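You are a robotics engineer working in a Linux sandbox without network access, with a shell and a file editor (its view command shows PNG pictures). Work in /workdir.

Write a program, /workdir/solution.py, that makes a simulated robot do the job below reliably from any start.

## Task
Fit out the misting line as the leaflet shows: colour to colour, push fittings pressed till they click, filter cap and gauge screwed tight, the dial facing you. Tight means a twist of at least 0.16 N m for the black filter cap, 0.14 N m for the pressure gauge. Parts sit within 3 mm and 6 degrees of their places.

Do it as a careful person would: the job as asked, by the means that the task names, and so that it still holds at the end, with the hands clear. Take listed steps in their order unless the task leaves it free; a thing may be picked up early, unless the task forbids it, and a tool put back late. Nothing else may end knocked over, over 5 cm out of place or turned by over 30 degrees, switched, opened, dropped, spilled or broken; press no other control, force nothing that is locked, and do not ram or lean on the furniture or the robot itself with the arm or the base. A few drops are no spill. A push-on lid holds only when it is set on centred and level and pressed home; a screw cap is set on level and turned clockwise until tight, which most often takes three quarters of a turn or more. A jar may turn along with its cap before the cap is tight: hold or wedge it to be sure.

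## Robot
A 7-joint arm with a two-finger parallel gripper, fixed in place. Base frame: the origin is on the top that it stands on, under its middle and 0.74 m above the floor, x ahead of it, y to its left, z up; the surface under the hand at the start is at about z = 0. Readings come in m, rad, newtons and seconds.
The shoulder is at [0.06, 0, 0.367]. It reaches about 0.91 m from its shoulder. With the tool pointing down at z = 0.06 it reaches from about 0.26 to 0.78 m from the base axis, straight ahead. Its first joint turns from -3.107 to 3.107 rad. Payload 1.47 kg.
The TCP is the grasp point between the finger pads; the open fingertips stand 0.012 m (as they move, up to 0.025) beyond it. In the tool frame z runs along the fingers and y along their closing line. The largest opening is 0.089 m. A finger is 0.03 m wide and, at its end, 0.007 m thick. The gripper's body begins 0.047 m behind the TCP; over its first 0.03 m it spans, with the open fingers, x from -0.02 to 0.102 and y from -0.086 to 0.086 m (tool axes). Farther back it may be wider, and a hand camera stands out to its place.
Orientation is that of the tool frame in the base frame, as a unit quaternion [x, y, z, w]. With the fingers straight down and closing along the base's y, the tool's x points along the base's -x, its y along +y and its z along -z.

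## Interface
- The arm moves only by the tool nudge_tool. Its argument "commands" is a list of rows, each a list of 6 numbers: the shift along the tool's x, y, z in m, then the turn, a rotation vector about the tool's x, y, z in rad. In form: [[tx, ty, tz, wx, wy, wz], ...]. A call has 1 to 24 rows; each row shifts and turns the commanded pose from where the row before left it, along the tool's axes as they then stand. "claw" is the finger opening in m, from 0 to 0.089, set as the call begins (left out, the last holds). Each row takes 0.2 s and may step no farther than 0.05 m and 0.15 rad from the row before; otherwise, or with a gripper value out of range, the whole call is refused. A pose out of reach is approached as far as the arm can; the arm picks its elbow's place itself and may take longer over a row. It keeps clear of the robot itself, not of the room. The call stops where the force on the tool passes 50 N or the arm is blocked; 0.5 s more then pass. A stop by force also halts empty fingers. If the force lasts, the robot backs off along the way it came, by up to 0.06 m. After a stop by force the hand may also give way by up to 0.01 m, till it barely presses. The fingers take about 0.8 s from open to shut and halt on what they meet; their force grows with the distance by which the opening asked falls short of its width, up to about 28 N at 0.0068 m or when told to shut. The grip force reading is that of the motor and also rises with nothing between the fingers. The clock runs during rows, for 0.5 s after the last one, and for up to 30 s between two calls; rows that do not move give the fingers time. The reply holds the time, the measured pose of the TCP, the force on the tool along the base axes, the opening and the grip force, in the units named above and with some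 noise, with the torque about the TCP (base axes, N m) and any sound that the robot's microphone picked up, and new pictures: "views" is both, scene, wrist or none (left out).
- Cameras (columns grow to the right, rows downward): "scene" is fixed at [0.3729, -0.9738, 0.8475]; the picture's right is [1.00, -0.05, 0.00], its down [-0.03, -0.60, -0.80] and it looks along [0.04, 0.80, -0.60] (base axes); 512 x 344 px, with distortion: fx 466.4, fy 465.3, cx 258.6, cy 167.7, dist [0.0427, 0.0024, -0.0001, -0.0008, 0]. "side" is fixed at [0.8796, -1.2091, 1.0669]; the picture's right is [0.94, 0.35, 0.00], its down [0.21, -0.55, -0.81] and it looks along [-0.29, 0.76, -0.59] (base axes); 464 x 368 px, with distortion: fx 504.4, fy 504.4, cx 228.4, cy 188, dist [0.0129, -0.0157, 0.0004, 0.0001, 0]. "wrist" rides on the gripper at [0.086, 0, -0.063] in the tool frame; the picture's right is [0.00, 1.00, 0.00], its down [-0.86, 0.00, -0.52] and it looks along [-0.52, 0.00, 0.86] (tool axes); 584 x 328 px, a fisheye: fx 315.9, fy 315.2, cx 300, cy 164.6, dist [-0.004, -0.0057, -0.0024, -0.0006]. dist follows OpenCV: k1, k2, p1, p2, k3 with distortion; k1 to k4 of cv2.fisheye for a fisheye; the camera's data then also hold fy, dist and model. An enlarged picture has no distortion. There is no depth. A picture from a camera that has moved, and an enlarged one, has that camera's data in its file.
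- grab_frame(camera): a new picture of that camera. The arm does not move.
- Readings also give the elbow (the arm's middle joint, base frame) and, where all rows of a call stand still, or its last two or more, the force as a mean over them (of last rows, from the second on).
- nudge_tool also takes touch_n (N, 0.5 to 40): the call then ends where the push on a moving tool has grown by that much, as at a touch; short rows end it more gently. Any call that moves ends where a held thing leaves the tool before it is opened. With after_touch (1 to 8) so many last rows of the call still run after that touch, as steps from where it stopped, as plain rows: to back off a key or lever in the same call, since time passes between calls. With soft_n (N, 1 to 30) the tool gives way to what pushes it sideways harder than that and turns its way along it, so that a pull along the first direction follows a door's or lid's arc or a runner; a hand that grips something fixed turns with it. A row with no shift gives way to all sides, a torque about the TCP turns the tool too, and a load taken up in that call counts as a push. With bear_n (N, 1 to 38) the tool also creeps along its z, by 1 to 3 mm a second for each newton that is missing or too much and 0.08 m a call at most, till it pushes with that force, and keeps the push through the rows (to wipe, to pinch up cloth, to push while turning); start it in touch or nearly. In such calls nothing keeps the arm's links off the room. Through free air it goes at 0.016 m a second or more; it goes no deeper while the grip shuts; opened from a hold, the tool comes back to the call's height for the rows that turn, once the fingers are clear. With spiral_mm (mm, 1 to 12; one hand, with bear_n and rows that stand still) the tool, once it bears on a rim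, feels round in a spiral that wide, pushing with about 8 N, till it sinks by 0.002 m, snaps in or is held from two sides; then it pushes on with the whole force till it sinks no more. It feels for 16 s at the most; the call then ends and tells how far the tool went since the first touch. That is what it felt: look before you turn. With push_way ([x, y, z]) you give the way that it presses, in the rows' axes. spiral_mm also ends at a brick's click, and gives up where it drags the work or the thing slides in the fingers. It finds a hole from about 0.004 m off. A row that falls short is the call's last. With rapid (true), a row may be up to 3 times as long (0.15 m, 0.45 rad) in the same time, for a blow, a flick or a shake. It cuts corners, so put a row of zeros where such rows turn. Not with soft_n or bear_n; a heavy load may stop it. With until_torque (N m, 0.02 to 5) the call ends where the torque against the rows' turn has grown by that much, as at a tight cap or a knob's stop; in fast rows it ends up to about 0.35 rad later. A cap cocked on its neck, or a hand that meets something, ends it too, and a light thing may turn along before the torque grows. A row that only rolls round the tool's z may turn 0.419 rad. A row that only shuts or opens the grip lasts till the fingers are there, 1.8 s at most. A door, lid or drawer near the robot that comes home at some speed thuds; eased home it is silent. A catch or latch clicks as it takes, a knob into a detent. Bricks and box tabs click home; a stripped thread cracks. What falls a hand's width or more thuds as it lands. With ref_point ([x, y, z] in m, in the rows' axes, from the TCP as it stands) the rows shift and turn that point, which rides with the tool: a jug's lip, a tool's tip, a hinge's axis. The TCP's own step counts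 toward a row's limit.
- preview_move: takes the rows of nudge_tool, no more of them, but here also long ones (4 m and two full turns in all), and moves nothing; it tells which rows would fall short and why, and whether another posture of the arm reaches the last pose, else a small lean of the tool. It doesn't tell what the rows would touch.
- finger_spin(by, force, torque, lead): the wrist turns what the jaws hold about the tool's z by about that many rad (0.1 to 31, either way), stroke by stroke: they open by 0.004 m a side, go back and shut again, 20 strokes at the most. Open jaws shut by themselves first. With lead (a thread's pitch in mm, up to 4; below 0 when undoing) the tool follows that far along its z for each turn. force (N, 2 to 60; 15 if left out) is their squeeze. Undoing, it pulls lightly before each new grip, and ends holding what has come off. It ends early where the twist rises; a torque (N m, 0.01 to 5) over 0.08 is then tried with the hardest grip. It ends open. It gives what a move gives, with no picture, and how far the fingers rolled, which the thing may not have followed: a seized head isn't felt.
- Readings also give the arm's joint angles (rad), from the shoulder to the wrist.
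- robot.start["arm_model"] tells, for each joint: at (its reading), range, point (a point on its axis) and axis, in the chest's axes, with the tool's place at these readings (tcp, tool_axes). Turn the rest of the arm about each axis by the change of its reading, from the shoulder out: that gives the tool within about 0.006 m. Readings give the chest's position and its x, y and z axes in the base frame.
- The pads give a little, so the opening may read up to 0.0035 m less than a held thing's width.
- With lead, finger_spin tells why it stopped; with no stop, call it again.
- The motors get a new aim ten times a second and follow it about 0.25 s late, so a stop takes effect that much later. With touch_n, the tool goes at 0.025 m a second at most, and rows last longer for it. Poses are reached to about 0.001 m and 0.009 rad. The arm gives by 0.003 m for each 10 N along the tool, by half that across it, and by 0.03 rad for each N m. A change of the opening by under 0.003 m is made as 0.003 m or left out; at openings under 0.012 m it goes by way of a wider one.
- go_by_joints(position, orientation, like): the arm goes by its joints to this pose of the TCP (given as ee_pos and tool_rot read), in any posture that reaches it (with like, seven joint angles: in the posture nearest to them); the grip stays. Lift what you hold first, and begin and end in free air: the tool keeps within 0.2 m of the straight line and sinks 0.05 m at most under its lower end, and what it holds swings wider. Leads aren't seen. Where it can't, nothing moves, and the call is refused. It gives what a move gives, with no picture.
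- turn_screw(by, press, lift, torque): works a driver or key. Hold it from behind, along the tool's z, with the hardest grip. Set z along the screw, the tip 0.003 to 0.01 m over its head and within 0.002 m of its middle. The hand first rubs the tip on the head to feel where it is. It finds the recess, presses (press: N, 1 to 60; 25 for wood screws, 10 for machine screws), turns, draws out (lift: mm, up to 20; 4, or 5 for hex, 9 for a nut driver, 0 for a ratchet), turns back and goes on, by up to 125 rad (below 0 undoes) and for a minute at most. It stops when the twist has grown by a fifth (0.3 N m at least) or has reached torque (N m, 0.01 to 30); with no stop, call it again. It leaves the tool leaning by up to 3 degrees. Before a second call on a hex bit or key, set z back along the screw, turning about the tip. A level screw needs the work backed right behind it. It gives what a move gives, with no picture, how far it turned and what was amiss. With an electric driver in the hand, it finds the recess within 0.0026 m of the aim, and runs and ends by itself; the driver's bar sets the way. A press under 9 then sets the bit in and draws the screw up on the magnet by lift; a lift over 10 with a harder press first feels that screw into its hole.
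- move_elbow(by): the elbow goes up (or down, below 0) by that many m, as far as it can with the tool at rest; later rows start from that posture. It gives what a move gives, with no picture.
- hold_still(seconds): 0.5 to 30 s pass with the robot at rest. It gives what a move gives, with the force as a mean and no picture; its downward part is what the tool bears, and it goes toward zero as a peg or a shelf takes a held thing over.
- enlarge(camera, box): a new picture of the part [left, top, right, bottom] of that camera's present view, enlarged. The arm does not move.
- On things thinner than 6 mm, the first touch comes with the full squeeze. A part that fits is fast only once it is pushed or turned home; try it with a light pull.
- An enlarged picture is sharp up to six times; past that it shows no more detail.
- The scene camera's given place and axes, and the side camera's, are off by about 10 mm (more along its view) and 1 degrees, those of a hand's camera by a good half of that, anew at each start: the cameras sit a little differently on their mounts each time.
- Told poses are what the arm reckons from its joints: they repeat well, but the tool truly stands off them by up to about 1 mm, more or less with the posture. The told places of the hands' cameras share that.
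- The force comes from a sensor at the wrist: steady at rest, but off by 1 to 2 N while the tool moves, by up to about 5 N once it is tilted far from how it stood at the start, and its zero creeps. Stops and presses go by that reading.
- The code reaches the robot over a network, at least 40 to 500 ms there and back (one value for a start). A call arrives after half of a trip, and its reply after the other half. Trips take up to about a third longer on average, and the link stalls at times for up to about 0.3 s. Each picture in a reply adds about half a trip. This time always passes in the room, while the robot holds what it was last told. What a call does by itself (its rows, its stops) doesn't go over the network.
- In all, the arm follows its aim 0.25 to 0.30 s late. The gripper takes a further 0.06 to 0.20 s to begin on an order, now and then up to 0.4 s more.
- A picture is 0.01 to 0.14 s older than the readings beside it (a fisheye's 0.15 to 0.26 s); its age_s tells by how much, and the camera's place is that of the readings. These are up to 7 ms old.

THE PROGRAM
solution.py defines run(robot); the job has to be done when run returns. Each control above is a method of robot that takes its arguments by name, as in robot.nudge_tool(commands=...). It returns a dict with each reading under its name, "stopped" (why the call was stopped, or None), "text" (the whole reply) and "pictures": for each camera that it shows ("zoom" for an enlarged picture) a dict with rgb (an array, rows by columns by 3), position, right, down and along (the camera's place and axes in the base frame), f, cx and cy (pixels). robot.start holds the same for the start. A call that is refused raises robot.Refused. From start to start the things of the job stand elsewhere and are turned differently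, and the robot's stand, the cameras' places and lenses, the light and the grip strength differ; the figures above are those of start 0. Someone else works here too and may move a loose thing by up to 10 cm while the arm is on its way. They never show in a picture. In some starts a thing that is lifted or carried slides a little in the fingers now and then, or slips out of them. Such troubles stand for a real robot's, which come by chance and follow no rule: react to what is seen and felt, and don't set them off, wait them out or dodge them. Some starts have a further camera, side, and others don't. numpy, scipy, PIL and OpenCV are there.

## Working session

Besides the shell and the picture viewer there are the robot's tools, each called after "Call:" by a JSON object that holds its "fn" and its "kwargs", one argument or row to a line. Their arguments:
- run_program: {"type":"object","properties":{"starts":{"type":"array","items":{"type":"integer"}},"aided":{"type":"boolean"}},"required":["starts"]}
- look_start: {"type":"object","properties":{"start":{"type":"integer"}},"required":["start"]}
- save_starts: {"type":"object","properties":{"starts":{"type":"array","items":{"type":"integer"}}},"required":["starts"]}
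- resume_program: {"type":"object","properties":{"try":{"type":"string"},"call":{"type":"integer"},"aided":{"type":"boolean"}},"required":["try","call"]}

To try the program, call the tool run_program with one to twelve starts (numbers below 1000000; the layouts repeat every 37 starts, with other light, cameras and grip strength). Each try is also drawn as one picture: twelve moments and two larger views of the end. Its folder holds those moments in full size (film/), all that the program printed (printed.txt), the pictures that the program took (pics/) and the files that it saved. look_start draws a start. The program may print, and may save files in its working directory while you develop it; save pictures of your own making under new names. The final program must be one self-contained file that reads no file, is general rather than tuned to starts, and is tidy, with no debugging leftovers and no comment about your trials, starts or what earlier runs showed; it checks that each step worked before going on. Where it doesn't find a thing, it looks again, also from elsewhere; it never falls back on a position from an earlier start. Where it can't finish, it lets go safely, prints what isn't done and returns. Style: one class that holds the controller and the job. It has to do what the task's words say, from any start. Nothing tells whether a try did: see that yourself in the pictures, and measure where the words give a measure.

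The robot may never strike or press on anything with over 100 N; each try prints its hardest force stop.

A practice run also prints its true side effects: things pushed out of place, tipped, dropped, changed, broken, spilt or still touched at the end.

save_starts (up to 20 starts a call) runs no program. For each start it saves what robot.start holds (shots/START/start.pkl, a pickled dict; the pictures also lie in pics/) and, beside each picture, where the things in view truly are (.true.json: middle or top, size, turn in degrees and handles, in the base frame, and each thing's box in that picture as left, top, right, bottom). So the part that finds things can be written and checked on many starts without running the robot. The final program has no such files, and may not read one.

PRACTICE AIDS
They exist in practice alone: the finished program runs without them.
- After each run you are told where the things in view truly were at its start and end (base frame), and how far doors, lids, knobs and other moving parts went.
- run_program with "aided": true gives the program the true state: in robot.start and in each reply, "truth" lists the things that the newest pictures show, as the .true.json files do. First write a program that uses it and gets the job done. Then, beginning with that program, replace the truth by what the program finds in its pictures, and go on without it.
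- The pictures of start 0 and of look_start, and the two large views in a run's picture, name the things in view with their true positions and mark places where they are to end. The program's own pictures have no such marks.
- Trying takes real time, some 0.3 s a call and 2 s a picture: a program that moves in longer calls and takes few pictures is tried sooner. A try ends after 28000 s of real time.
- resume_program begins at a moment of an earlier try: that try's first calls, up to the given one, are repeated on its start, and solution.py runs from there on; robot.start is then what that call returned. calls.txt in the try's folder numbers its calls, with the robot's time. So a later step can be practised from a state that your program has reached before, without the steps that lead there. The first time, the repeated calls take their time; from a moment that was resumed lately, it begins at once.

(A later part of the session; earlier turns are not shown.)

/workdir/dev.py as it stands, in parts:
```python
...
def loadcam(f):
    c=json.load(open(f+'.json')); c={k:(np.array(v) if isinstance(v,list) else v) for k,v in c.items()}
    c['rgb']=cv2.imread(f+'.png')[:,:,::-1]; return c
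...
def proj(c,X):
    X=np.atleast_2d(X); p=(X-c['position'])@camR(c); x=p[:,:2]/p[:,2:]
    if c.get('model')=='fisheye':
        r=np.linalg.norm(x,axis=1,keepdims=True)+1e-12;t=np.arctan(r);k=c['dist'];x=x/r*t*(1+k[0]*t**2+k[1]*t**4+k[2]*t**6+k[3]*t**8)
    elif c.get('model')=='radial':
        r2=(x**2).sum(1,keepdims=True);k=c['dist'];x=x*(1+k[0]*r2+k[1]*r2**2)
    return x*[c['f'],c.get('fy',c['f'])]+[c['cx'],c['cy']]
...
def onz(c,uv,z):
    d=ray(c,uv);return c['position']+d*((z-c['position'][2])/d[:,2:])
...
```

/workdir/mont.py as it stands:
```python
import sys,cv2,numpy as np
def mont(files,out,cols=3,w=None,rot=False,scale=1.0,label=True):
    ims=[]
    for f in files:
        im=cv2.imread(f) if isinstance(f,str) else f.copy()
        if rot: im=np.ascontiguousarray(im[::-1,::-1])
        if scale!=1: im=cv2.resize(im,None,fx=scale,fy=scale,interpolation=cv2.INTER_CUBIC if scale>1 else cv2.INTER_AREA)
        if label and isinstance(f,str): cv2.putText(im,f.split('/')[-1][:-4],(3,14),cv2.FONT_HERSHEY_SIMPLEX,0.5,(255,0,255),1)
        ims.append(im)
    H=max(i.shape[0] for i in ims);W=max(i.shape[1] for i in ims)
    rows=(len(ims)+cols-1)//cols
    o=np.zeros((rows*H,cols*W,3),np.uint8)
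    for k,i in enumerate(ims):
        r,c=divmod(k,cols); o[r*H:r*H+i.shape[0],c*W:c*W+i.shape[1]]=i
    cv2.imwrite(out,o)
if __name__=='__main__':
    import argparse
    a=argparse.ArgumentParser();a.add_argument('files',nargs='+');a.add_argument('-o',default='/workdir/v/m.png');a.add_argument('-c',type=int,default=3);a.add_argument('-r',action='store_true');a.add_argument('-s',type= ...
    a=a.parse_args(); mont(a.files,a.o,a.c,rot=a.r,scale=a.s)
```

Call:
{"fn": "run_program", "kwargs": {
  "starts": [0,1,2,3,4,5,6,7,8,9,10,11],
  "aided": true
}}

```text
start 0: the program ran to its end; ended at 13 s after 23 calls; force stops 0; side effects: none; picture: runs/010_start0/film.png
truly, at the start (base frame, m): filter screen middle [0.322, 0.163, 0.033], turned -127.0 degrees; black filter cap middle [0.311, 0.347, 0.016], turned 86.0 degrees; pressure gauge middle [0.331, 0.011, 0.021], turned -148.0 degrees; red tap knob middle [0.452, 0.231, 0.013], turned -164.0 degrees; white bung middle [0.333, 0.232, 0.013], turned 130.0 degrees; blue riser middle [0.443, 0.13, 0.046], turned -43.0 degrees; yellow riser middle [0.48, 0.096, 0.056], turned -43.0 degrees; green riser middle [0.407, 0.164, 0.066], turned -43.0 degrees; blue check valve middle [0.429, -0.239, 0.013], turned 124.0 degrees; yellow check valve middle [0.625, -0.143, 0.013], turned -10.0 degrees; green check valve middle [0.545, -0.236, 0.013], turned -113.0 degrees; blue mist nozzle middle [0.591, -0.06, 0.009], turned -174.0 degrees; yellow mist nozzle middle [0.71, 0.003, 0.009], turned 9.0 degrees; green mist nozzle middle [0.661, -0.053, 0.009], turned 119.0 degrees; riser holder middle [0.473, 0.103, 0.011], turned -43.0 degrees; misting leaflet middle [0.612, 0.272, 0.133], turned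 -45.0 degrees
truly, at the end (base frame, m): filter screen middle [0.322, 0.163, 0.033], turned -127.0 degrees; black filter cap middle [0.311, 0.347, 0.016], turned 86.0 degrees; pressure gauge middle [0.331, 0.011, 0.021], turned -148.0 degrees; red tap knob middle [0.452, 0.231, 0.013], turned -164.0 degrees; white bung middle [0.333, 0.232, 0.013], turned 130.0 degrees; blue riser middle [0.443, 0.13, 0.046], turned -43.0 degrees; yellow riser middle [0.48, 0.096, 0.056], turned -43.0 degrees; green riser middle [0.407, 0.164, 0.066], turned -43.0 degrees; blue check valve middle [0.429, -0.239, 0.013], turned 124.0 degrees; yellow check valve middle [0.625, -0.143, 0.013], turned -10.0 degrees; green check valve middle [0.545, -0.236, 0.013], turned -113.0 degrees; blue mist nozzle middle [0.591, -0.06, 0.009], turned -174.0 degrees; yellow mist nozzle middle [0.71, 0.003, 0.009], turned 9.0 degrees; green mist nozzle middle [0.661, -0.053, 0.009], turned 119.0 degrees
jgo [ 0.9322 -0.7613 -0.0038  2.5304 -0.0046  0.8285  0.0036] [-0.0302 -0.0017  0.0208  0.0006  0.0326  0.0005 -0.0276] [-0.0001 -0.      0.0005] 3.5
jgo [ 0.1748 -0.7613  0.0019  2.5304  0.0022  0.8285 -0.0018] [-0.0018  0.0043  0.0001 -0.0034  0.0048  0.0045 -0.0032] [ 0.0005 -0.0003  0.    ] 7.3
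refused it found no way there; nothing moved [-0.5758 -0.7613  0.0023  2.5304  0.0028  0.8285 -0.0022]
done 0

start 1: the program ran to its end; ended at 23 s after 23 calls; force stops 0; side effects: none; picture: runs/010_start1/film.png
truly, at the start (base frame, m): filter screen middle [0.158, 0.383, 0.033], turned 122.0 degrees; black filter cap middle [0.228, 0.312, 0.016], turned -36.0 degrees; pressure gauge middle [0.566, 0.022, 0.01], turned -149.0 degrees; red tap knob middle [0.301, 0.418, 0.013], turned 114.0 degrees; white bung middle [0.195, 0.107, 0.013], turned -63.0 degrees; blue riser middle [0.384, 0.2, 0.046], turned -45.0 degrees; yellow riser middle [0.419, 0.165, 0.056], turned -45.0 degrees; green riser middle [0.349, 0.235, 0.066], turned -45.0 degrees; blue check valve middle [0.248, -0.035, 0.013], turned 119.0 degrees; yellow check valve middle [0.528, 0.154, 0.013], turned -164.0 degrees; green check valve middle [0.308, -0.137, 0.013], turned -123.0 degrees; blue mist nozzle middle [0.52, 0.05, 0.009], turned 74.0 degrees; yellow mist nozzle middle [0.414, 0.071, 0.009], turned -100.0 degrees; green mist nozzle middle [0.507, -0.051, 0.009], turned -102.0 degrees; riser holder middle [0.412, 0.172, 0.011], turned -45.0 degrees; misting leaflet middle [0.582, 0.298, 0.133], turned -45.0 degrees
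truly, at the end (base frame, m): filter screen middle [0.158, 0.383, 0.033], turned 122.0 degrees; black filter cap middle [0.228, 0.312, 0.016], turned -36.0 degrees; pressure gauge middle [0.566, 0.022, 0.01], turned -149.0 degrees; red tap knob middle [0.301, 0.418, 0.013], turned 114.0 degrees; white bung middle [0.195, 0.107, 0.013], turned -63.0 degrees; blue riser middle [0.384, 0.2, 0.046], turned -45.0 degrees; yellow riser middle [0.419, 0.165, 0.056], turned -45.0 degrees; green riser middle [0.349, 0.235, 0.066], turned -45.0 degrees; blue check valve middle [0.248, -0.035, 0.013], turned 119.0 degrees; yellow check valve middle [0.528, 0.154, 0.013], turned -164.0 degrees; green check valve middle [0.308, -0.137, 0.013], turned -123.0 degrees; blue mist nozzle middle [0.52, 0.05, 0.009], turned 74.0 degrees; yellow mist nozzle middle [0.414, 0.071, 0.009], turned -100.0 degrees; green mist nozzle middle [0.507, -0.051, 0.009], turned -102.0 degrees
jgo [ 1.156  -0.7613 -0.0023  2.5304 -0.0027  0.8285  0.0021] [-0.041   0.0023  0.0323 -0.0034  0.0397  0.0045 -0.0301] [-0.0004  0.0004  0.0003] 3.8
jgo [ 0.4002 -0.7613  0.0022  2.5304  0.0026  0.8285 -0.0021] [-0.0022  0.0023  0.0028 -0.0014  0.0064  0.0045 -0.0049] [-0.0007  0.0007 -0.0006] 10.2
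jgo [-0.3486 -0.7613  0.0012  2.5304  0.0015  0.8285 -0.0012] [ 0.0086  0.0023 -0.0082 -0.0034 -0.0045  0.0045  0.0042] [-0.0003 -0.0006  0.0002] 19.2
done 1

start 2: the program ran to its end; ended at 12 s after 23 calls; force stops 0; side effects: none; picture: runs/010_start2/film.png
truly, at the start (base frame, m): filter screen middle [0.288, 0.173, 0.033], turned 47.0 degrees; black filter cap middle [0.139, -0.161, 0.016], turned 76.0 degrees; pressure gauge middle [0.143, -0.5, 0.01], turned -137.0 degrees; red tap knob middle [0.422, 0.06, 0.013], turned -6.0 degrees; white bung middle [0.325, 0.064, 0.013], turned -180.0 degrees; blue riser middle [0.342, -0.15, 0.046], turned -94.0 degrees; yellow riser middle [0.339, -0.2, 0.056], turned -94.0 degrees; green riser middle [0.346, -0.1, 0.066], turned -94.0 degrees; blue check valve middle [0.111, -0.44, 0.013], turned -16.0 degrees; yellow check valve middle [0.434, -0.524, 0.013], turned 16.0 degrees; green check valve middle [0.431, -0.257, 0.013], turned -41.0 degrees; blue mist nozzle middle [0.282, -0.44, 0.009], turned -147.0 degrees; yellow mist nozzle middle [0.337, -0.348, 0.009], turned 108.0 degrees; green mist nozzle middle [0.214, -0.428, 0.009], turned 154.0 degrees; misting leaflet middle [0.582, -0.15, 0.133], turned -90.0 degrees; riser holder middle [0.339, -0.19, 0.011], turned -94.0 degrees
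truly, at the end (base frame, m): filter screen middle [0.288, 0.173, 0.033], turned 47.0 degrees; black filter cap middle [0.139, -0.161, 0.016], turned 76.0 degrees; pressure gauge middle [0.143, -0.5, 0.01], turned -137.0 degrees; red tap knob middle [0.422, 0.06, 0.013], turned -6.0 degrees; white bung middle [0.325, 0.064, 0.013], turned -180.0 degrees; blue riser middle [0.342, -0.15, 0.046], turned -94.0 degrees; yellow riser middle [0.339, -0.2, 0.056], turned -94.0 degrees; green riser middle [0.346, -0.1, 0.066], turned -94.0 degrees; blue check valve middle [0.111, -0.44, 0.013], turned -16.0 degrees; yellow check valve middle [0.434, -0.524, 0.013], turned 16.0 degrees; green check valve middle [0.431, -0.257, 0.013], turned -41.0 degrees; blue mist nozzle middle [0.282, -0.44, 0.009], turned -147.0 degrees; yellow mist nozzle middle [0.337, -0.348, 0.009], turned 108.0 degrees; green mist nozzle middle [0.214, -0.428, 0.009], turned 154.0 degrees
jgo [ 0.114  -0.7613 -0.0022  2.5304 -0.0026  0.8285  0.0021] [ 0.01   -0.0027 -0.0078  0.0036 -0.0074 -0.0025  0.0069] [-0.0003  0.0001 -0.0003] 3.8
refused it found no way there; nothing moved [-0.6366 -0.7613 -0.0017  2.5304 -0.0021  0.8285  0.0016]
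refused it found no way there; nothing moved [-1.3812 -0.7613 -0.006   2.5304 -0.0071  0.8285  0.0056]
done 2

start 3: the program ran to its end; ended at 21 s after 23 calls; force stops 0; side effects: none; picture: runs/010_start3/film.png
truly, at the start (base frame, m): filter screen middle [0.43, 0.07, 0.033], turned -124.0 degrees; black filter cap middle [0.165, -0.177, 0.016], turned 97.0 degrees; pressure gauge middle [0.493, -0.198, 0.01], turned -128.0 degrees; red tap knob middle [0.399, 0.005, 0.013], turned 8.0 degrees; white bung middle [0.495, -0.028, 0.013], turned 35.0 degrees; blue riser middle [0.384, -0.138, 0.046], turned -84.0 degrees; yellow riser middle [0.389, -0.188, 0.056], turned -84.0 degrees; green riser middle [0.379, -0.089, 0.066], turned -84.0 degrees; blue check valve middle [0.565, -0.411, 0.013], turned -117.0 degrees; yellow check valve middle [0.469, -0.469, 0.013], turned -169.0 degrees; green check valve middle [0.436, -0.406, 0.013], turned -114.0 degrees; blue mist nozzle middle [0.352, -0.443, 0.009], turned 165.0 degrees; yellow mist nozzle middle [0.187, -0.445, 0.009], turned -124.0 degrees; green mist nozzle middle [0.136, -0.3, 0.009], turned 133.0 degrees; misting leaflet middle [0.632, -0.15, 0.133], turned -90.0 degrees; riser holder middle [0.388, -0.178, 0.011], turned -84.0 degrees
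truly, at the end (base frame, m): filter screen middle [0.43, 0.07, 0.033], turned -124.0 degrees; black filter cap middle [0.165, -0.177, 0.016], turned 97.0 degrees; pressure gauge middle [0.493, -0.198, 0.01], turned -128.0 degrees; red tap knob middle [0.399, 0.005, 0.013], turned 8.0 degrees; white bung middle [0.495, -0.028, 0.013], turned 35.0 degrees; blue riser middle [0.384, -0.138, 0.046], turned -84.0 degrees; yellow riser middle [0.389, -0.188, 0.056], turned -84.0 degrees; green riser middle [0.379, -0.089, 0.066], turned -84.0 degrees; blue check valve middle [0.565, -0.411, 0.013], turned -117.0 degrees; yellow check valve middle [0.469, -0.469, 0.013], turned -169.0 degrees; green check valve middle [0.436, -0.406, 0.013], turned -114.0 degrees; blue mist nozzle middle [0.352, -0.443, 0.009], turned 165.0 degrees; yellow mist nozzle middle [0.187, -0.445, 0.009], turned -124.0 degrees; green mist nozzle middle [0.136, -0.3, 0.009], turned 133.0 degrees
jgo [ 0.1933 -0.7613  0.0031  2.5304  0.0037  0.8285 -0.0029] [-0.0033 -0.0017  0.0019  0.0006  0.0033  0.0005 -0.0021] [-0.0004 -0.      0.0003] 3.5
refused it found no way there; nothing moved [-0.5573 -0.7613  0.0036  2.5304  0.0043  0.8285 -0.0034]
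refused it found no way there; nothing moved [-1.3019 -0.7613 -0.0006  2.5304 -0.0007  0.8285  0.0006]
done 3

start 4: the program ran to its end; ended at 16 s after 23 calls; force stops 0; side effects: none; picture: runs/010_start4/film.png
truly, at the start (base frame, m): filter screen middle [0.253, -0.126, 0.033], turned -72.0 degrees; black filter cap middle [0.349, 0.152, 0.016], turned 25.0 degrees; pressure gauge middle [0.506, 0.114, 0.01], turned 54.0 degrees; red tap knob middle [0.214, 0.223, 0.013], turned 90.0 degrees; white bung middle [0.304, 0.28, 0.013], turned -140.0 degrees; blue riser middle [0.438, 0.064, 0.046], turned -44.0 degrees; yellow riser middle [0.474, 0.029, 0.056], turned -44.0 degrees; green riser middle [0.402, 0.098, 0.066], turned -44.0 degrees; blue check valve middle [0.703, -0.15, 0.013], turned 35.0 degrees; yellow check valve middle [0.577, 0.035, 0.013], turned 157.0 degrees; green check valve middle [0.611, -0.088, 0.013], turned -137.0 degrees; blue mist nozzle middle [0.401, -0.151, 0.009], turned 116.0 degrees; yellow mist nozzle middle [0.663, -0.38, 0.009], turned -32.0 degrees; green mist nozzle middle [0.455, -0.265, 0.009], turned -34.0 degrees
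truly, at the end (base frame, m): filter screen middle [0.253, -0.126, 0.033], turned -72.0 degrees; black filter cap middle [0.349, 0.152, 0.016], turned 25.0 degrees; pressure gauge middle [0.506, 0.114, 0.01], turned 54.0 degrees; red tap knob middle [0.214, 0.223, 0.013], turned 90.0 degrees; white bung middle [0.304, 0.28, 0.013], turned -140.0 degrees; blue riser middle [0.438, 0.064, 0.046], turned -44.0 degrees; yellow riser middle [0.474, 0.029, 0.056], turned -44.0 degrees; green riser middle [0.402, 0.098, 0.066], turned -44.0 degrees; blue check valve middle [0.703, -0.15, 0.013], turned 35.0 degrees; yellow check valve middle [0.577, 0.035, 0.013], turned 157.0 degrees; green check valve middle [0.611, -0.088, 0.013], turned -137.0 degrees; blue mist nozzle middle [0.401, -0.151, 0.009], turned 116.0 degrees; yellow mist nozzle middle [0.663, -0.38, 0.009], turned -32.0 degrees; green mist nozzle middle [0.455, -0.265, 0.009], turned -34.0 degrees
jgo [ 0.7608 -0.7613  0.0054  2.5304  0.0064  0.8285 -0.005 ] [-0.0138 -0.0017  0.0106  0.0006  0.0126 -0.0015 -0.014 ] [ 0.0002 -0.      0.0001] 3.3
jgo [ 0.0163 -0.7613  0.0011  2.5304  0.0013  0.8285 -0.001 ] [ 0.0007  0.0023 -0.0031  0.0006  0.0007  0.0005 -0.004 ] [-0.0001 -0.0007 -0.0008] 7.8
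refused it found no way there; nothing moved [-0.7282 -0.7613 -0.0032  2.5304 -0.0038  0.8285  0.003 ]
done 4

start 5: the program ran to its end; ended at 16 s after 23 calls; force stops 0; side effects: none; picture: runs/010_start5/film.png
truly, at the start (base frame, m): filter screen middle [0.438, 0.163, 0.033], turned 164.0 degrees; black filter cap middle [0.392, 0.006, 0.016], turned 17.0 degrees; pressure gauge middle [0.455, -0.197, 0.01], turned -141.0 degrees; red tap knob middle [0.333, 0.178, 0.013], turned -125.0 degrees; white bung middle [0.136, -0.177, 0.013], turned -72.0 degrees; blue riser middle [0.335, -0.205, 0.046], turned -83.0 degrees; yellow riser middle [0.34, -0.255, 0.056], turned -83.0 degrees; green riser middle [0.329, -0.155, 0.066], turned -83.0 degrees; blue check valve middle [0.336, -0.579, 0.013], turned -5.0 degrees; yellow check valve middle [0.352, -0.083, 0.013], turned 77.0 degrees; green check valve middle [0.087, -0.446, 0.013], turned -124.0 degrees; blue mist nozzle middle [0.211, -0.431, 0.009], turned -138.0 degrees; yellow mist nozzle middle [0.305, -0.518, 0.009], turned -170.0 degrees; green mist nozzle middle [0.179, -0.608, 0.009], turned -15.0 degrees; misting leaflet middle [0.582, -0.15, 0.133], turned -90.0 degrees; riser holder middle [0.339, -0.245, 0.011], turned -84.0 degrees
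truly, at the end (base frame, m): filter screen middle [0.438, 0.163, 0.033], turned 164.0 degrees; black filter cap middle [0.392, 0.006, 0.016], turned 17.0 degrees; pressure gauge middle [0.455, -0.197, 0.01], turned -141.0 degrees; red tap knob middle [0.333, 0.178, 0.013], turned -125.0 degrees; white bung middle [0.136, -0.177, 0.013], turned -72.0 degrees; blue riser middle [0.335, -0.205, 0.046], turned -83.0 degrees; yellow riser middle [0.34, -0.255, 0.056], turned -83.0 degrees; green riser middle [0.329, -0.155, 0.066], turned -83.0 degrees; blue check valve middle [0.336, -0.579, 0.013], turned -5.0 degrees; yellow check valve middle [0.352, -0.083, 0.013], turned 77.0 degrees; green check valve middle [0.087, -0.446, 0.013], turned -124.0 degrees; blue mist nozzle middle [0.211, -0.431, 0.009], turned -138.0 degrees; yellow mist nozzle middle [0.305, -0.518, 0.009], turned -170.0 degrees; green mist nozzle middle [0.179, -0.608, 0.009], turned -15.0 degrees
jgo [-0.0373 -0.7613 -0.0025  2.5304 -0.003   0.8285  0.0024] [ 0.0003 -0.0017 -0.0025  0.0016  0.005  -0.0025 -0.0074] [-0.0001 -0.0002  0.0001] 3.9
refused it found no way there; nothing moved [-0.7819 -0.7613 -0.0068  2.5304 -0.0081  0.8285  0.0063]
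refused it found no way there; nothing moved [-1.5207 -0.7614 -0.0154  2.5304 -0.0184  0.8286  0.0144]
done 5

start 6: the program ran to its end; ended at 21 s after 23 calls; force stops 0; side effects: none; picture: runs/010_start6/film.png
truly, at the start (base frame, m): filter screen middle [0.251, 0.441, 0.033], turned 134.0 degrees; black filter cap middle [0.336, 0.212, 0.016], turned 114.0 degrees; pressure gauge middle [0.453, 0.155, 0.01], turned 51.0 degrees; red tap knob middle [0.178, 0.272, 0.013], turned 172.0 degrees; white bung middle [0.408, 0.348, 0.013], turned -109.0 degrees; blue riser middle [0.495, 0.063, 0.046], turned -34.0 degrees; yellow riser middle [0.536, 0.035, 0.056], turned -34.0 degrees; green riser middle [0.454, 0.091, 0.066], turned -34.0 degrees; blue check valve middle [0.554, -0.153, 0.013], turned 94.0 degrees; yellow check valve middle [0.675, -0.145, 0.013], turned 64.0 degrees; green check valve middle [0.319, -0.049, 0.013], turned 120.0 degrees; blue mist nozzle middle [0.507, -0.192, 0.009], turned 133.0 degrees; yellow mist nozzle middle [0.403, -0.149, 0.009], turned 50.0 degrees; green mist nozzle middle [0.588, -0.243, 0.009], turned -14.0 degrees; riser holder middle [0.528, 0.04, 0.011], turned -34.0 degrees; misting leaflet middle [0.62, 0.198, 0.133], turned -45.0 degrees
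truly, at the end (base frame, m): filter screen middle [0.251, 0.441, 0.033], turned 134.0 degrees; black filter cap middle [0.336, 0.212, 0.016], turned 114.0 degrees; pressure gauge middle [0.453, 0.155, 0.01], turned 51.0 degrees; red tap knob middle [0.178, 0.272, 0.013], turned 172.0 degrees; white bung middle [0.408, 0.348, 0.013], turned -109.0 degrees; blue riser middle [0.495, 0.063, 0.046], turned -34.0 degrees; yellow riser middle [0.536, 0.035, 0.056], turned -34.0 degrees; green riser middle [0.454, 0.091, 0.066], turned -34.0 degrees; blue check valve middle [0.554, -0.153, 0.013], turned 94.0 degrees; yellow check valve middle [0.675, -0.145, 0.013], turned 64.0 degrees; green check valve middle [0.319, -0.049, 0.013], turned 120.0 degrees; blue mist nozzle middle [0.507, -0.192, 0.009], turned 133.0 degrees; yellow mist nozzle middle [0.403, -0.149, 0.009], turned 50.0 degrees; green mist nozzle middle [0.588, -0.243, 0.009], turned -14.0 degrees
jgo [ 0.7388 -0.7613  0.0039  2.5304  0.0047  0.8285 -0.0037] [ 0.0032  0.0023 -0.0009 -0.0014 -0.0077  0.0045  0.0067] [ 0.0001 -0.0002 -0.0002] 3.8
jgo [-0.0057 -0.7613 -0.0004  2.5304 -0.0005  0.8285  0.0004] [ 0.0007 -0.0017 -0.0016  0.0006  0.0025  0.0005 -0.0024] [-0.0001 -0.0006  0.0005] 10.2
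refused it found no way there; nothing moved [-0.7502 -0.7613 -0.0047  2.5304 -0.0056  0.8285  0.0044]
done 6

start 7: the program ran to its end; ended at 15 s after 23 calls; force stops 0; side effects: none; picture: runs/010_start7/film.png
truly, at the start (base frame, m): filter screen middle [0.332, 0.22, 0.033], turned 171.0 degrees; black filter cap middle [0.067, 0.269, 0.016], turned -8.0 degrees; pressure gauge middle [0.231, 0.089, 0.017], turned -54.0 degrees; red tap knob middle [0.39, 0.275, 0.013], turned -59.0 degrees; white bung middle [0.344, 0.406, 0.013], turned 107.0 degrees; blue riser middle [0.462, 0.124, 0.046], turned -38.0 degrees; yellow riser middle [0.501, 0.093, 0.056], turned -38.0 degrees; green riser middle [0.423, 0.155, 0.066], turned -38.0 degrees; blue check valve middle [0.494, 0.212, 0.013], turned 116.0 degrees; yellow check valve middle [0.616, -0.238, 0.013], turned 137.0 degrees; green check valve middle [0.646, 0.043, 0.013], turned 133.0 degrees; blue mist nozzle middle [0.63, -0.015, 0.009], turned -47.0 degrees; yellow mist nozzle middle [0.38, -0.132, 0.009], turned -54.0 degrees; green mist nozzle middle [0.319, -0.006, 0.009], turned 70.0 degrees; riser holder middle [0.493, 0.099, 0.011], turned -38.0 degrees
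truly, at the end (base frame, m): filter screen middle [0.332, 0.22, 0.033], turned 171.0 degrees; black filter cap middle [0.067, 0.269, 0.016], turned -8.0 degrees; pressure gauge middle [0.231, 0.089, 0.017], turned -54.0 degrees; red tap knob middle [0.39, 0.275, 0.013], turned -59.0 degrees; white bung middle [0.344, 0.406, 0.013], turned 107.0 degrees; blue riser middle [0.462, 0.124, 0.046], turned -38.0 degrees; yellow riser middle [0.501, 0.093, 0.056], turned -38.0 degrees; green riser middle [0.423, 0.155, 0.066], turned -38.0 degrees; blue check valve middle [0.494, 0.212, 0.013], turned 116.0 degrees; yellow check valve middle [0.616, -0.238, 0.013], turned 137.0 degrees; green check valve middle [0.646, 0.043, 0.013], turned 133.0 degrees; blue mist nozzle middle [0.63, -0.015, 0.009], turned -47.0 degrees; yellow mist nozzle middle [0.38, -0.132, 0.009], turned -54.0 degrees; green mist nozzle middle [0.319, -0.006, 0.009], turned 70.0 degrees
jgo [ 0.9064 -0.7613 -0.0056  2.5304 -0.0067  0.8285  0.0052] [-0.0184  0.0023  0.0126 -0.0034  0.0187  0.0025 -0.0172] [0.0003 0.0002 0.0003] 4.3
jgo [ 0.149  -0.7613  0.0001  2.5304  0.0002  0.8285 -0.0001] [-0.001   0.0003 -0.0001  0.0006  0.0018 -0.0015 -0.0019] [-0.0001 -0.0002  0.0002] 8.5
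refused it found no way there; nothing moved [-0.6016 -0.7613  0.0006  2.5304  0.0007  0.8285 -0.0006]
done 7

start 8: the program ran to its end; ended at 12 s after 23 calls; force stops 0; side effects: none; picture: runs/010_start8/film.png
truly, at the start (base frame, m): filter screen middle [0.363, 0.132, 0.033], turned -165.0 degrees; black filter cap middle [0.334, 0.213, 0.016], turned 57.0 degrees; pressure gauge middle [0.315, 0.019, 0.021], turned 101.0 degrees; red tap knob middle [0.137, 0.299, 0.013], turned -147.0 degrees; white bung middle [0.352, 0.355, 0.013], turned -111.0 degrees; blue riser middle [0.47, 0.129, 0.046], turned -47.0 degrees; yellow riser middle [0.504, 0.093, 0.056], turned -47.0 degrees; green riser middle [0.436, 0.166, 0.066], turned -47.0 degrees; blue check valve middle [0.669, -0.018, 0.013], turned -8.0 degrees; yellow check valve middle [0.575, -0.181, 0.013], turned 25.0 degrees; green check valve middle [0.367, -0.14, 0.013], turned -41.0 degrees; blue mist nozzle middle [0.686, -0.105, 0.009], turned 120.0 degrees; yellow mist nozzle middle [0.426, -0.198, 0.009], turned 164.0 degrees; green mist nozzle middle [0.573, -0.047, 0.009], turned -120.0 degrees; riser holder middle [0.497, 0.1, 0.011], turned -47.0 degrees
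truly, at the end (base frame, m): filter screen middle [0.363, 0.132, 0.033], turned -165.0 degrees; black filter cap middle [0.334, 0.213, 0.016], turned 57.0 degrees; pressure gauge middle [0.315, 0.019, 0.021], turned 101.0 degrees; red tap knob middle [0.137, 0.299, 0.013], turned -147.0 degrees; white bung middle [0.352, 0.355, 0.013], turned -111.0 degrees; blue riser middle [0.47, 0.129, 0.046], turned -47.0 degrees; yellow riser middle [0.504, 0.093, 0.056], turned -47.0 degrees; green riser middle [0.436, 0.166, 0.066], turned -47.0 degrees; blue check valve middle [0.669, -0.018, 0.013], turned -8.0 degrees; yellow check valve middle [0.575, -0.181, 0.013], turned 25.0 degrees; green check valve middle [0.367, -0.14, 0.013], turned -41.0 degrees; blue mist nozzle middle [0.686, -0.105, 0.009], turned 120.0 degrees; yellow mist nozzle middle [0.426, -0.198, 0.009], turned 164.0 degrees; green mist nozzle middle [0.573, -0.047, 0.009], turned -120.0 degrees
jgo [ 0.9116 -0.7613 -0.0052  2.5304 -0.0063  0.8285  0.0049] [-0.0166  0.0023  0.0142 -0.0054  0.0133  0.0075 -0.0079] [-0.0002  0.0002  0.0004] 3.6
jgo [ 0.1542 -0.7613  0.0005  2.5304  0.0006  0.8285 -0.0005] [-0.0002  0.0003 -0.0005  0.0006  0.0014 -0.0015 -0.0015] [ 0.     -0.0003  0.    ] 6.9
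refused it found no way there; nothing moved [-0.5964 -0.7613  0.001   2.5304  0.0012  0.8285 -0.0009]
done 8

start 9: the program ran to its end; ended at 17 s after 23 calls; force stops 0; side effects: none; picture: runs/010_start9/film.png
truly, at the start (base frame, m): filter screen middle [0.237, 0.373, 0.033], turned 5.0 degrees; black filter cap middle [0.121, 0.35, 0.016], turned 174.0 degrees; pressure gauge middle [0.287, 0.195, 0.014], turned 14.0 degrees; red tap knob middle [0.229, 0.053, 0.013], turned 110.0 degrees; white bung middle [0.178, 0.301, 0.013], turned 52.0 degrees; blue riser middle [0.361, 0.248, 0.046], turned -41.0 degrees; yellow riser middle [0.399, 0.216, 0.056], turned -41.0 degrees; green riser middle [0.323, 0.281, 0.066], turned -41.0 degrees; blue check valve middle [0.426, -0.154, 0.013], turned 162.0 degrees; yellow check valve middle [0.512, 0.008, 0.013], turned 131.0 degrees; green check valve middle [0.398, 0.081, 0.013], turned -34.0 degrees; blue mist nozzle middle [0.621, -0.03, 0.009], turned -70.0 degrees; yellow mist nozzle middle [0.567, 0.028, 0.009], turned 126.0 degrees; green mist nozzle middle [0.564, 0.177, 0.009], turned -44.0 degrees
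truly, at the end (base frame, m): filter screen middle [0.237, 0.373, 0.033], turned 5.0 degrees; black filter cap middle [0.121, 0.35, 0.016], turned 174.0 degrees; pressure gauge middle [0.287, 0.195, 0.014], turned 14.0 degrees; red tap knob middle [0.229, 0.053, 0.013], turned 110.0 degrees; white bung middle [0.178, 0.301, 0.013], turned 52.0 degrees; blue riser middle [0.361, 0.248, 0.046], turned -41.0 degrees; yellow riser middle [0.399, 0.216, 0.056], turned -41.0 degrees; green riser middle [0.323, 0.281, 0.066], turned -41.0 degrees; blue check valve middle [0.426, -0.154, 0.013], turned 162.0 degrees; yellow check valve middle [0.512, 0.008, 0.013], turned 131.0 degrees; green check valve middle [0.398, 0.081, 0.013], turned -34.0 degrees; blue mist nozzle middle [0.621, -0.03, 0.009], turned -70.0 degrees; yellow mist nozzle middle [0.567, 0.028, 0.009], turned 126.0 degrees; green mist nozzle middle [0.564, 0.177, 0.009], turned -44.0 degrees
jgo [ 1.2895 -0.7613 -0.0003  2.5304 -0.0003  0.8285  0.0002] [ 0.0005  0.0003  0.0003 -0.0014  0.0003  0.0025 -0.0052] [-0.0001 -0.      0.    ] 3.9
jgo [ 0.5449 -0.7613 -0.0044  2.5304 -0.0053  0.8285  0.0042] [-0.0059 -0.0017  0.0024  0.0016  0.0073 -0.0025 -0.0112] [ 0.0002 -0.0001 -0.0002] 8.4
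jgo [-0.2058 -0.7613 -0.0039  2.5304 -0.0047  0.8285  0.0037] [ 0.0048 -0.0027 -0.0061  0.0016 -0.0023 -0.0025 -0.0007] [-0.0004 -0.0006  0.0001] 14.2
done 9

start 10: the program ran to its end; ended at 14 s after 23 calls; force stops 0; side effects: none; picture: runs/010_start10/film.png
truly, at the start (base frame, m): filter screen middle [0.069, 0.414, 0.033], turned -156.0 degrees; black filter cap middle [0.28, 0.304, 0.016], turned -139.0 degrees; pressure gauge middle [0.432, 0.243, 0.01], turned 57.0 degrees; red tap knob middle [0.252, 0.411, 0.013], turned 172.0 degrees; white bung middle [0.142, 0.438, 0.013], turned 167.0 degrees; blue riser middle [0.364, 0.184, 0.046], turned -39.0 degrees; yellow riser middle [0.403, 0.153, 0.056], turned -39.0 degrees; green riser middle [0.325, 0.215, 0.066], turned -39.0 degrees; blue check valve middle [0.297, -0.191, 0.013], turned 119.0 degrees; yellow check valve middle [0.6, -0.153, 0.013], turned 131.0 degrees; green check valve middle [0.56, -0.194, 0.013], turned -5.0 degrees; blue mist nozzle middle [0.194, 0.076, 0.009], turned 48.0 degrees; yellow mist nozzle middle [0.573, 0.012, 0.009], turned -22.0 degrees; green mist nozzle middle [0.554, -0.047, 0.009], turned 14.0 degrees; bung holder middle [0.069, 0.281, 0.01], turned -45.0 degrees; misting leaflet middle [0.541, 0.357, 0.133], turned -45.0 degrees
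truly, at the end (base frame, m): filter screen middle [0.069, 0.414, 0.033], turned -156.0 degrees; black filter cap middle [0.28, 0.304, 0.016], turned -139.0 degrees; pressure gauge middle [0.432, 0.243, 0.01], turned 57.0 degrees; red tap knob middle [0.252, 0.411, 0.013], turned 172.0 degrees; white bung middle [0.142, 0.438, 0.013], turned 167.0 degrees; blue riser middle [0.364, 0.184, 0.046], turned -39.0 degrees; yellow riser middle [0.403, 0.153, 0.056], turned -39.0 degrees; green riser middle [0.325, 0.215, 0.066], turned -39.0 degrees; blue check valve middle [0.297, -0.191, 0.013], turned 119.0 degrees; yellow check valve middle [0.6, -0.153, 0.013], turned 131.0 degrees; green check valve middle [0.56, -0.194, 0.013], turned -5.0 degrees; blue mist nozzle middle [0.194, 0.076, 0.009], turned 48.0 degrees; yellow mist nozzle middle [0.573, 0.012, 0.009], turned -22.0 degrees; green mist nozzle middle [0.554, -0.047, 0.009], turned 14.0 degrees
jgo [ 1.1479 -0.7613 -0.0028  2.5304 -0.0034  0.8285  0.0026] [ 0.0161  0.0003 -0.0142  0.0006 -0.0086 -0.0015  0.0044] [-0.0003  0.      0.    ] 3.1
jgo [ 0.3921 -0.7613  0.0017  2.5304  0.002   0.8285 -0.0016] [-0.0061  0.0003  0.0033 -0.0034  0.007   0.0045 -0.0054] [ 0.0001 -0.0004  0.0004] 7.4
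jgo [-0.3566 -0.7613  0.0007  2.5304  0.0009  0.8285 -0.0007] [-0.0084 -0.0027  0.0043  0.0036  0.0061 -0.0045 -0.0043] [-0.0001 -0.0008 -0.0001] 12.1
done 10

start 11: the program ran to its end; ended at 16 s after 23 calls; force stops 0; side effects: none; picture: runs/010_start11/film.png
truly, at the start (base frame, m): filter screen middle [0.543, 0.082, 0.033], turned 152.0 degrees; black filter cap middle [0.287, 0.235, 0.016], turned 28.0 degrees; pressure gauge middle [0.551, -0.158, 0.021], turned -112.0 degrees; red tap knob middle [0.259, 0.332, 0.013], turned 3.0 degrees; white bung middle [0.122, 0.246, 0.013], turned -76.0 degrees; blue riser middle [0.419, 0.088, 0.046], turned -56.0 degrees; yellow riser middle [0.447, 0.047, 0.056], turned -56.0 degrees; green riser middle [0.391, 0.13, 0.066], turned -56.0 degrees; blue check valve middle [0.742, -0.238, 0.013], turned -144.0 degrees; yellow check valve middle [0.497, -0.302, 0.013], turned -120.0 degrees; green check valve middle [0.64, -0.113, 0.013], turned 169.0 degrees; blue mist nozzle middle [0.576, -0.024, 0.009], turned -138.0 degrees; yellow mist nozzle middle [0.628, -0.195, 0.009], turned -168.0 degrees; green mist nozzle middle [0.324, -0.133, 0.009], turned 125.0 degrees; riser holder middle [0.442, 0.055, 0.011], turned -56.0 degrees
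truly, at the end (base frame, m): filter screen middle [0.543, 0.082, 0.033], turned 152.0 degrees; black filter cap middle [0.287, 0.235, 0.016], turned 28.0 degrees; pressure gauge middle [0.551, -0.158, 0.021], turned -112.0 degrees; red tap knob middle [0.259, 0.332, 0.013], turned 3.0 degrees; white bung middle [0.122, 0.246, 0.013], turned -76.0 degrees; blue riser middle [0.419, 0.088, 0.046], turned -56.0 degrees; yellow riser middle [0.447, 0.047, 0.056], turned -56.0 degrees; green riser middle [0.391, 0.13, 0.066], turned -56.0 degrees; blue check valve middle [0.742, -0.238, 0.013], turned -144.0 degrees; yellow check valve middle [0.497, -0.302, 0.013], turned -120.0 degrees; green check valve middle [0.64, -0.113, 0.013], turned 169.0 degrees; blue mist nozzle middle [0.576, -0.024, 0.009], turned -138.0 degrees; yellow mist nozzle middle [0.628, -0.195, 0.009], turned -168.0 degrees; green mist nozzle middle [0.324, -0.133, 0.009], turned 125.0 degrees
jgo [ 0.8277 -0.7613  0.0098  2.5304  0.0118  0.8285 -0.0092] [-0.0217 -0.0017  0.0142  0.0006  0.0212  0.0005 -0.0188] [-0.     -0.0004  0.    ] 3.6
jgo [ 0.0949 -0.7613 -0.0035  2.5304 -0.0042  0.8285  0.0033] [ 0.0031  0.0023 -0.0055 -0.0034  0.0012  0.0045 -0.0053] [ 0.0003 -0.0004  0.0005] 7.9
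refused it found no way there; nothing moved [-0.6612 -0.7613  0.0013  2.5304  0.0015  0.8285 -0.0012]
done 11
```

```bash
cd /workdir; ls runs; df -h . | tail -1; du -sh runs
```

```text
004_start10
005_start0
006_start0
007_start0
008_start0
009_start0
010_start0
010_start1
010_start10
010_start11
010_start2
010_start3
010_start4
010_start5
010_start6
010_start7
010_start8
010_start9
/dev/vda        252G  1.8G   80G   3% /
284M	runs
```

```bash
cd /workdir; python3 -c "
from dev import *
from mont import mont
c=loadcam('shots/0/pics/000_scene')
print(onz(c,np.array([(92,543),(385,533),(425,342),(208,370),(323,452)])/2.5-.3,0.1))
c=loadcam('shots/16/pics/000_scene')
print(onz(c,np.array([(1363-1024,157),(1470-1024,188),(1464-1024,178),(1417-1024,123)]),0.1))
c=loadcam('shots/6/pics/000_scene')
print(onz(c,np.array([(291,914-688),(420,845-688),(409,953-688),(397,937-688)]),0.1))
ims=[]
for s in [0,6,9,16,27,31]:
    c=loadcam(f'shots/{s}/pics/000_scene'); im=cv2.resize(c['rgb'][:,:,::-1],None,fx=1.2,fy=1.2)
    def L(a,b): 
        u=(proj(c,np.array([a,b],float))*1.2).astype(int); cv2.line(im,tuple(map(int,u[0])),tuple(map(int,u[1])),(255,0,255),1)
    C=[(-.17,-.15),(.15,-.15),(.15,.15),(-.17,.15)]
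    for i in range(4):
        for z in(.1,.075): L(C[i]+(z,),C[i-1]+(z,))
    L((-.13,.1,.1),(-.13,.1,.8))
    ims.append(im)
mont(ims,'v/a.png',3)
"
```

```text
[[-0.105  -0.1419  0.1   ]
 [ 0.1637 -0.1419  0.1   ]
 [ 0.1663  0.1905  0.1   ]
 [-0.0711  0.1428  0.1   ]
 [ 0.0837 -0.0143  0.1   ]]
[[ 0.1453  0.2428  0.1   ]
 [-0.1215  0.2257  0.1   ]
 [-0.1028  0.1973  0.1   ]
 [ 0.0565  0.03    0.1   ]]
[[ 0.1382  0.2144  0.1   ]
 [-0.1296 -0.1283  0.1   ]
 [-0.1344  0.208   0.1   ]
 [-0.1055  0.1792  0.1   ]]
```

View /workdir/v/a.png

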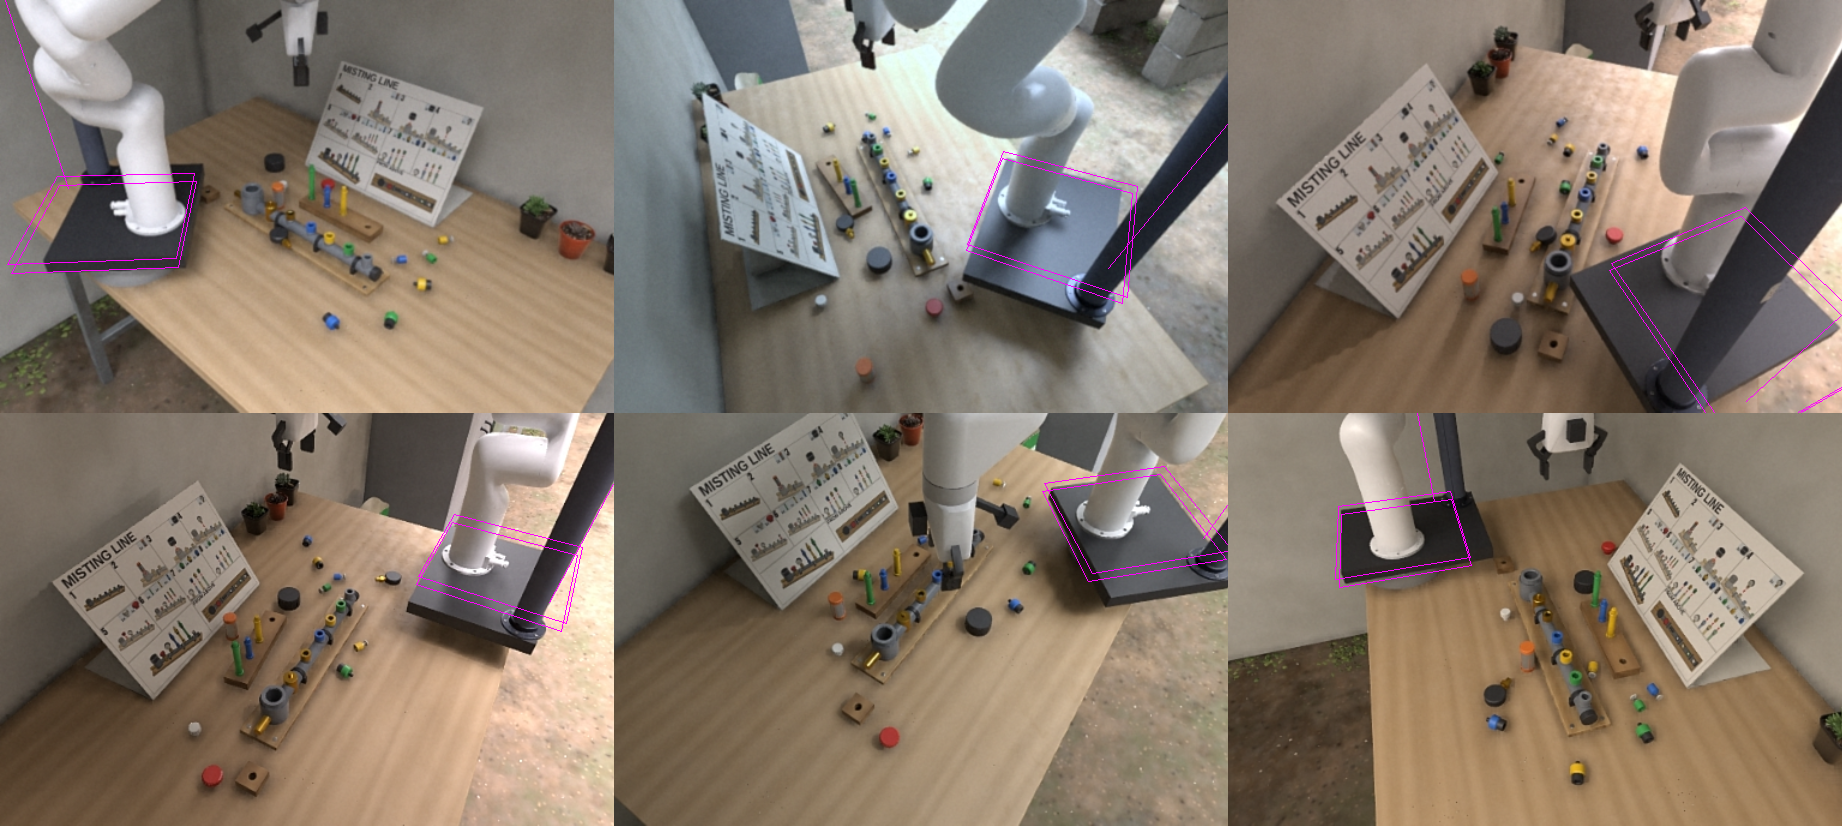

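```bash
cd /workdir; cat > hi.py <<'E'
from dev import *
import glob,tr
def high(s):
    f=sorted(glob.glob(f'/workdir/runs/*_start{s}/high.pkl'))[-1]
    _,log=pickle.load(open(f,'rb'))
    for n,p in log: p['rgb']=cv2.imdecode(p['rgb'],1)
    return log
E
python3 -c "
from hi import *
from mont import mont
ims=[]
for s in range(12):
    L=high(s); D=dict(L)
    print(s,[ (n[:4],np.median(p['rgb'].reshape(-1,3),0).astype(int).tolist()) for n,p in L[:7]])
    for n in ['white bung','pressure gauge','yellow mist nozzle','filter screen','red tap knob']:
        ims.append(cv2.resize(D[n]['rgb'][:,:,::-1],(146,146),interpolation=cv2.INTER_AREA) if n in D else np.zeros((146,146,3),np.uint8))
mont(ims,'v/a.png',10)
mont([[p for n,p in high(s) if n=='tile'][1]['rgb'][:,:,::-1] for s in [1,6,8]],'v/b.png',3)
"
```

```text
0 [('wide', [117, 101, 88]), ('tile', [120, 99, 80]), ('filt', [124, 105, 89]), ('blac', [146, 122, 100]), ('whit', [170, 144, 122]), ('wide', [162, 142, 123]), ('tile', [189, 164, 138])]
1 [('wide', [107, 90, 71]), ('tile', [132, 105, 77]), ('filt', [130, 102, 74]), ('blac', [119, 94, 68]), ('red ', [145, 115, 84]), ('wide', [132, 109, 89]), ('tile', [166, 136, 108])]
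2 [('wide', [113, 96, 80]), ('tile', [106, 86, 66]), ('filt', [115, 91, 68]), ('red ', [131, 106, 82]), ('whit', [107, 87, 65]), ('wide', [136, 117, 96]), ('tile', [149, 125, 99])]
3 [('wide', [107, 88, 74]), ('tile', [116, 93, 73]), ('filt', [122, 96, 77]), ('red ', [126, 97, 79]), ('whit', [132, 107, 87]), ('wide', [126, 107, 90]), ('tile', [148, 122, 101])]
4 [('wide', [114, 106, 93]), ('tile', [112, 97, 78]), ('blac', [109, 95, 78]), ('red ', [125, 106, 86]), ('whit', [145, 126, 102]), ('wide', [149, 133, 116]), ('tile', [160, 141, 116])]
5 [('wide', [125, 96, 76]), ('tile', [124, 92, 70]), ('filt', [130, 94, 66]), ('blac', [144, 109, 79]), ('red ', [115, 83, 57]), ('yell', [162, 124, 93]), ('wide', [175, 137, 107])]
6 [('wide', [127, 110, 96]), ('tile', [129, 106, 86]), ('filt', [143, 113, 88]), ('blac', [178, 149, 125]), ('pres', [183, 154, 130]), ('red ', [138, 110, 87]), ('whit', [158, 130, 104])]
7 [('wide', [100, 89, 78]), ('tile', [111, 94, 77]), ('filt', [125, 106, 88]), ('blac', [76, 63, 49]), ('red ', [117, 99, 81]), ('whit', [128, 109, 89]), ('wide', [114, 99, 90])]
8 [('wide', [147, 125, 104]), ('tile', [145, 119, 90]), ('blac', [149, 124, 99]), ('red ', [154, 117, 88]), ('whit', [182, 150, 116]), ('wide', [181, 152, 124]), ('tile', [215, 181, 144])]
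9 [('wide', [114, 88, 66]), ('tile', [135, 103, 76]), ('filt', [135, 101, 76]), ('blac', [115, 86, 64]), ('whit', [130, 98, 73]), ('wide', [135, 108, 89]), ('tile', [163, 130, 104])]
10 [('wide', [150, 122, 97]), ('tile', [153, 119, 87]), ('filt', [164, 125, 94]), ('blac', [142, 111, 84]), ('red ', [147, 113, 83]), ('whit', [147, 113, 83]), ('wide', [150, 129, 105])]
11 [('wide', [108, 95, 80]), ('tile', [111, 95, 74]), ('blac', [145, 123, 97]), ('red ', [130, 108, 82]), ('whit', [71, 57, 41]), ('wide', [151, 131, 106]), ('tile', [155, 134, 107])]
```

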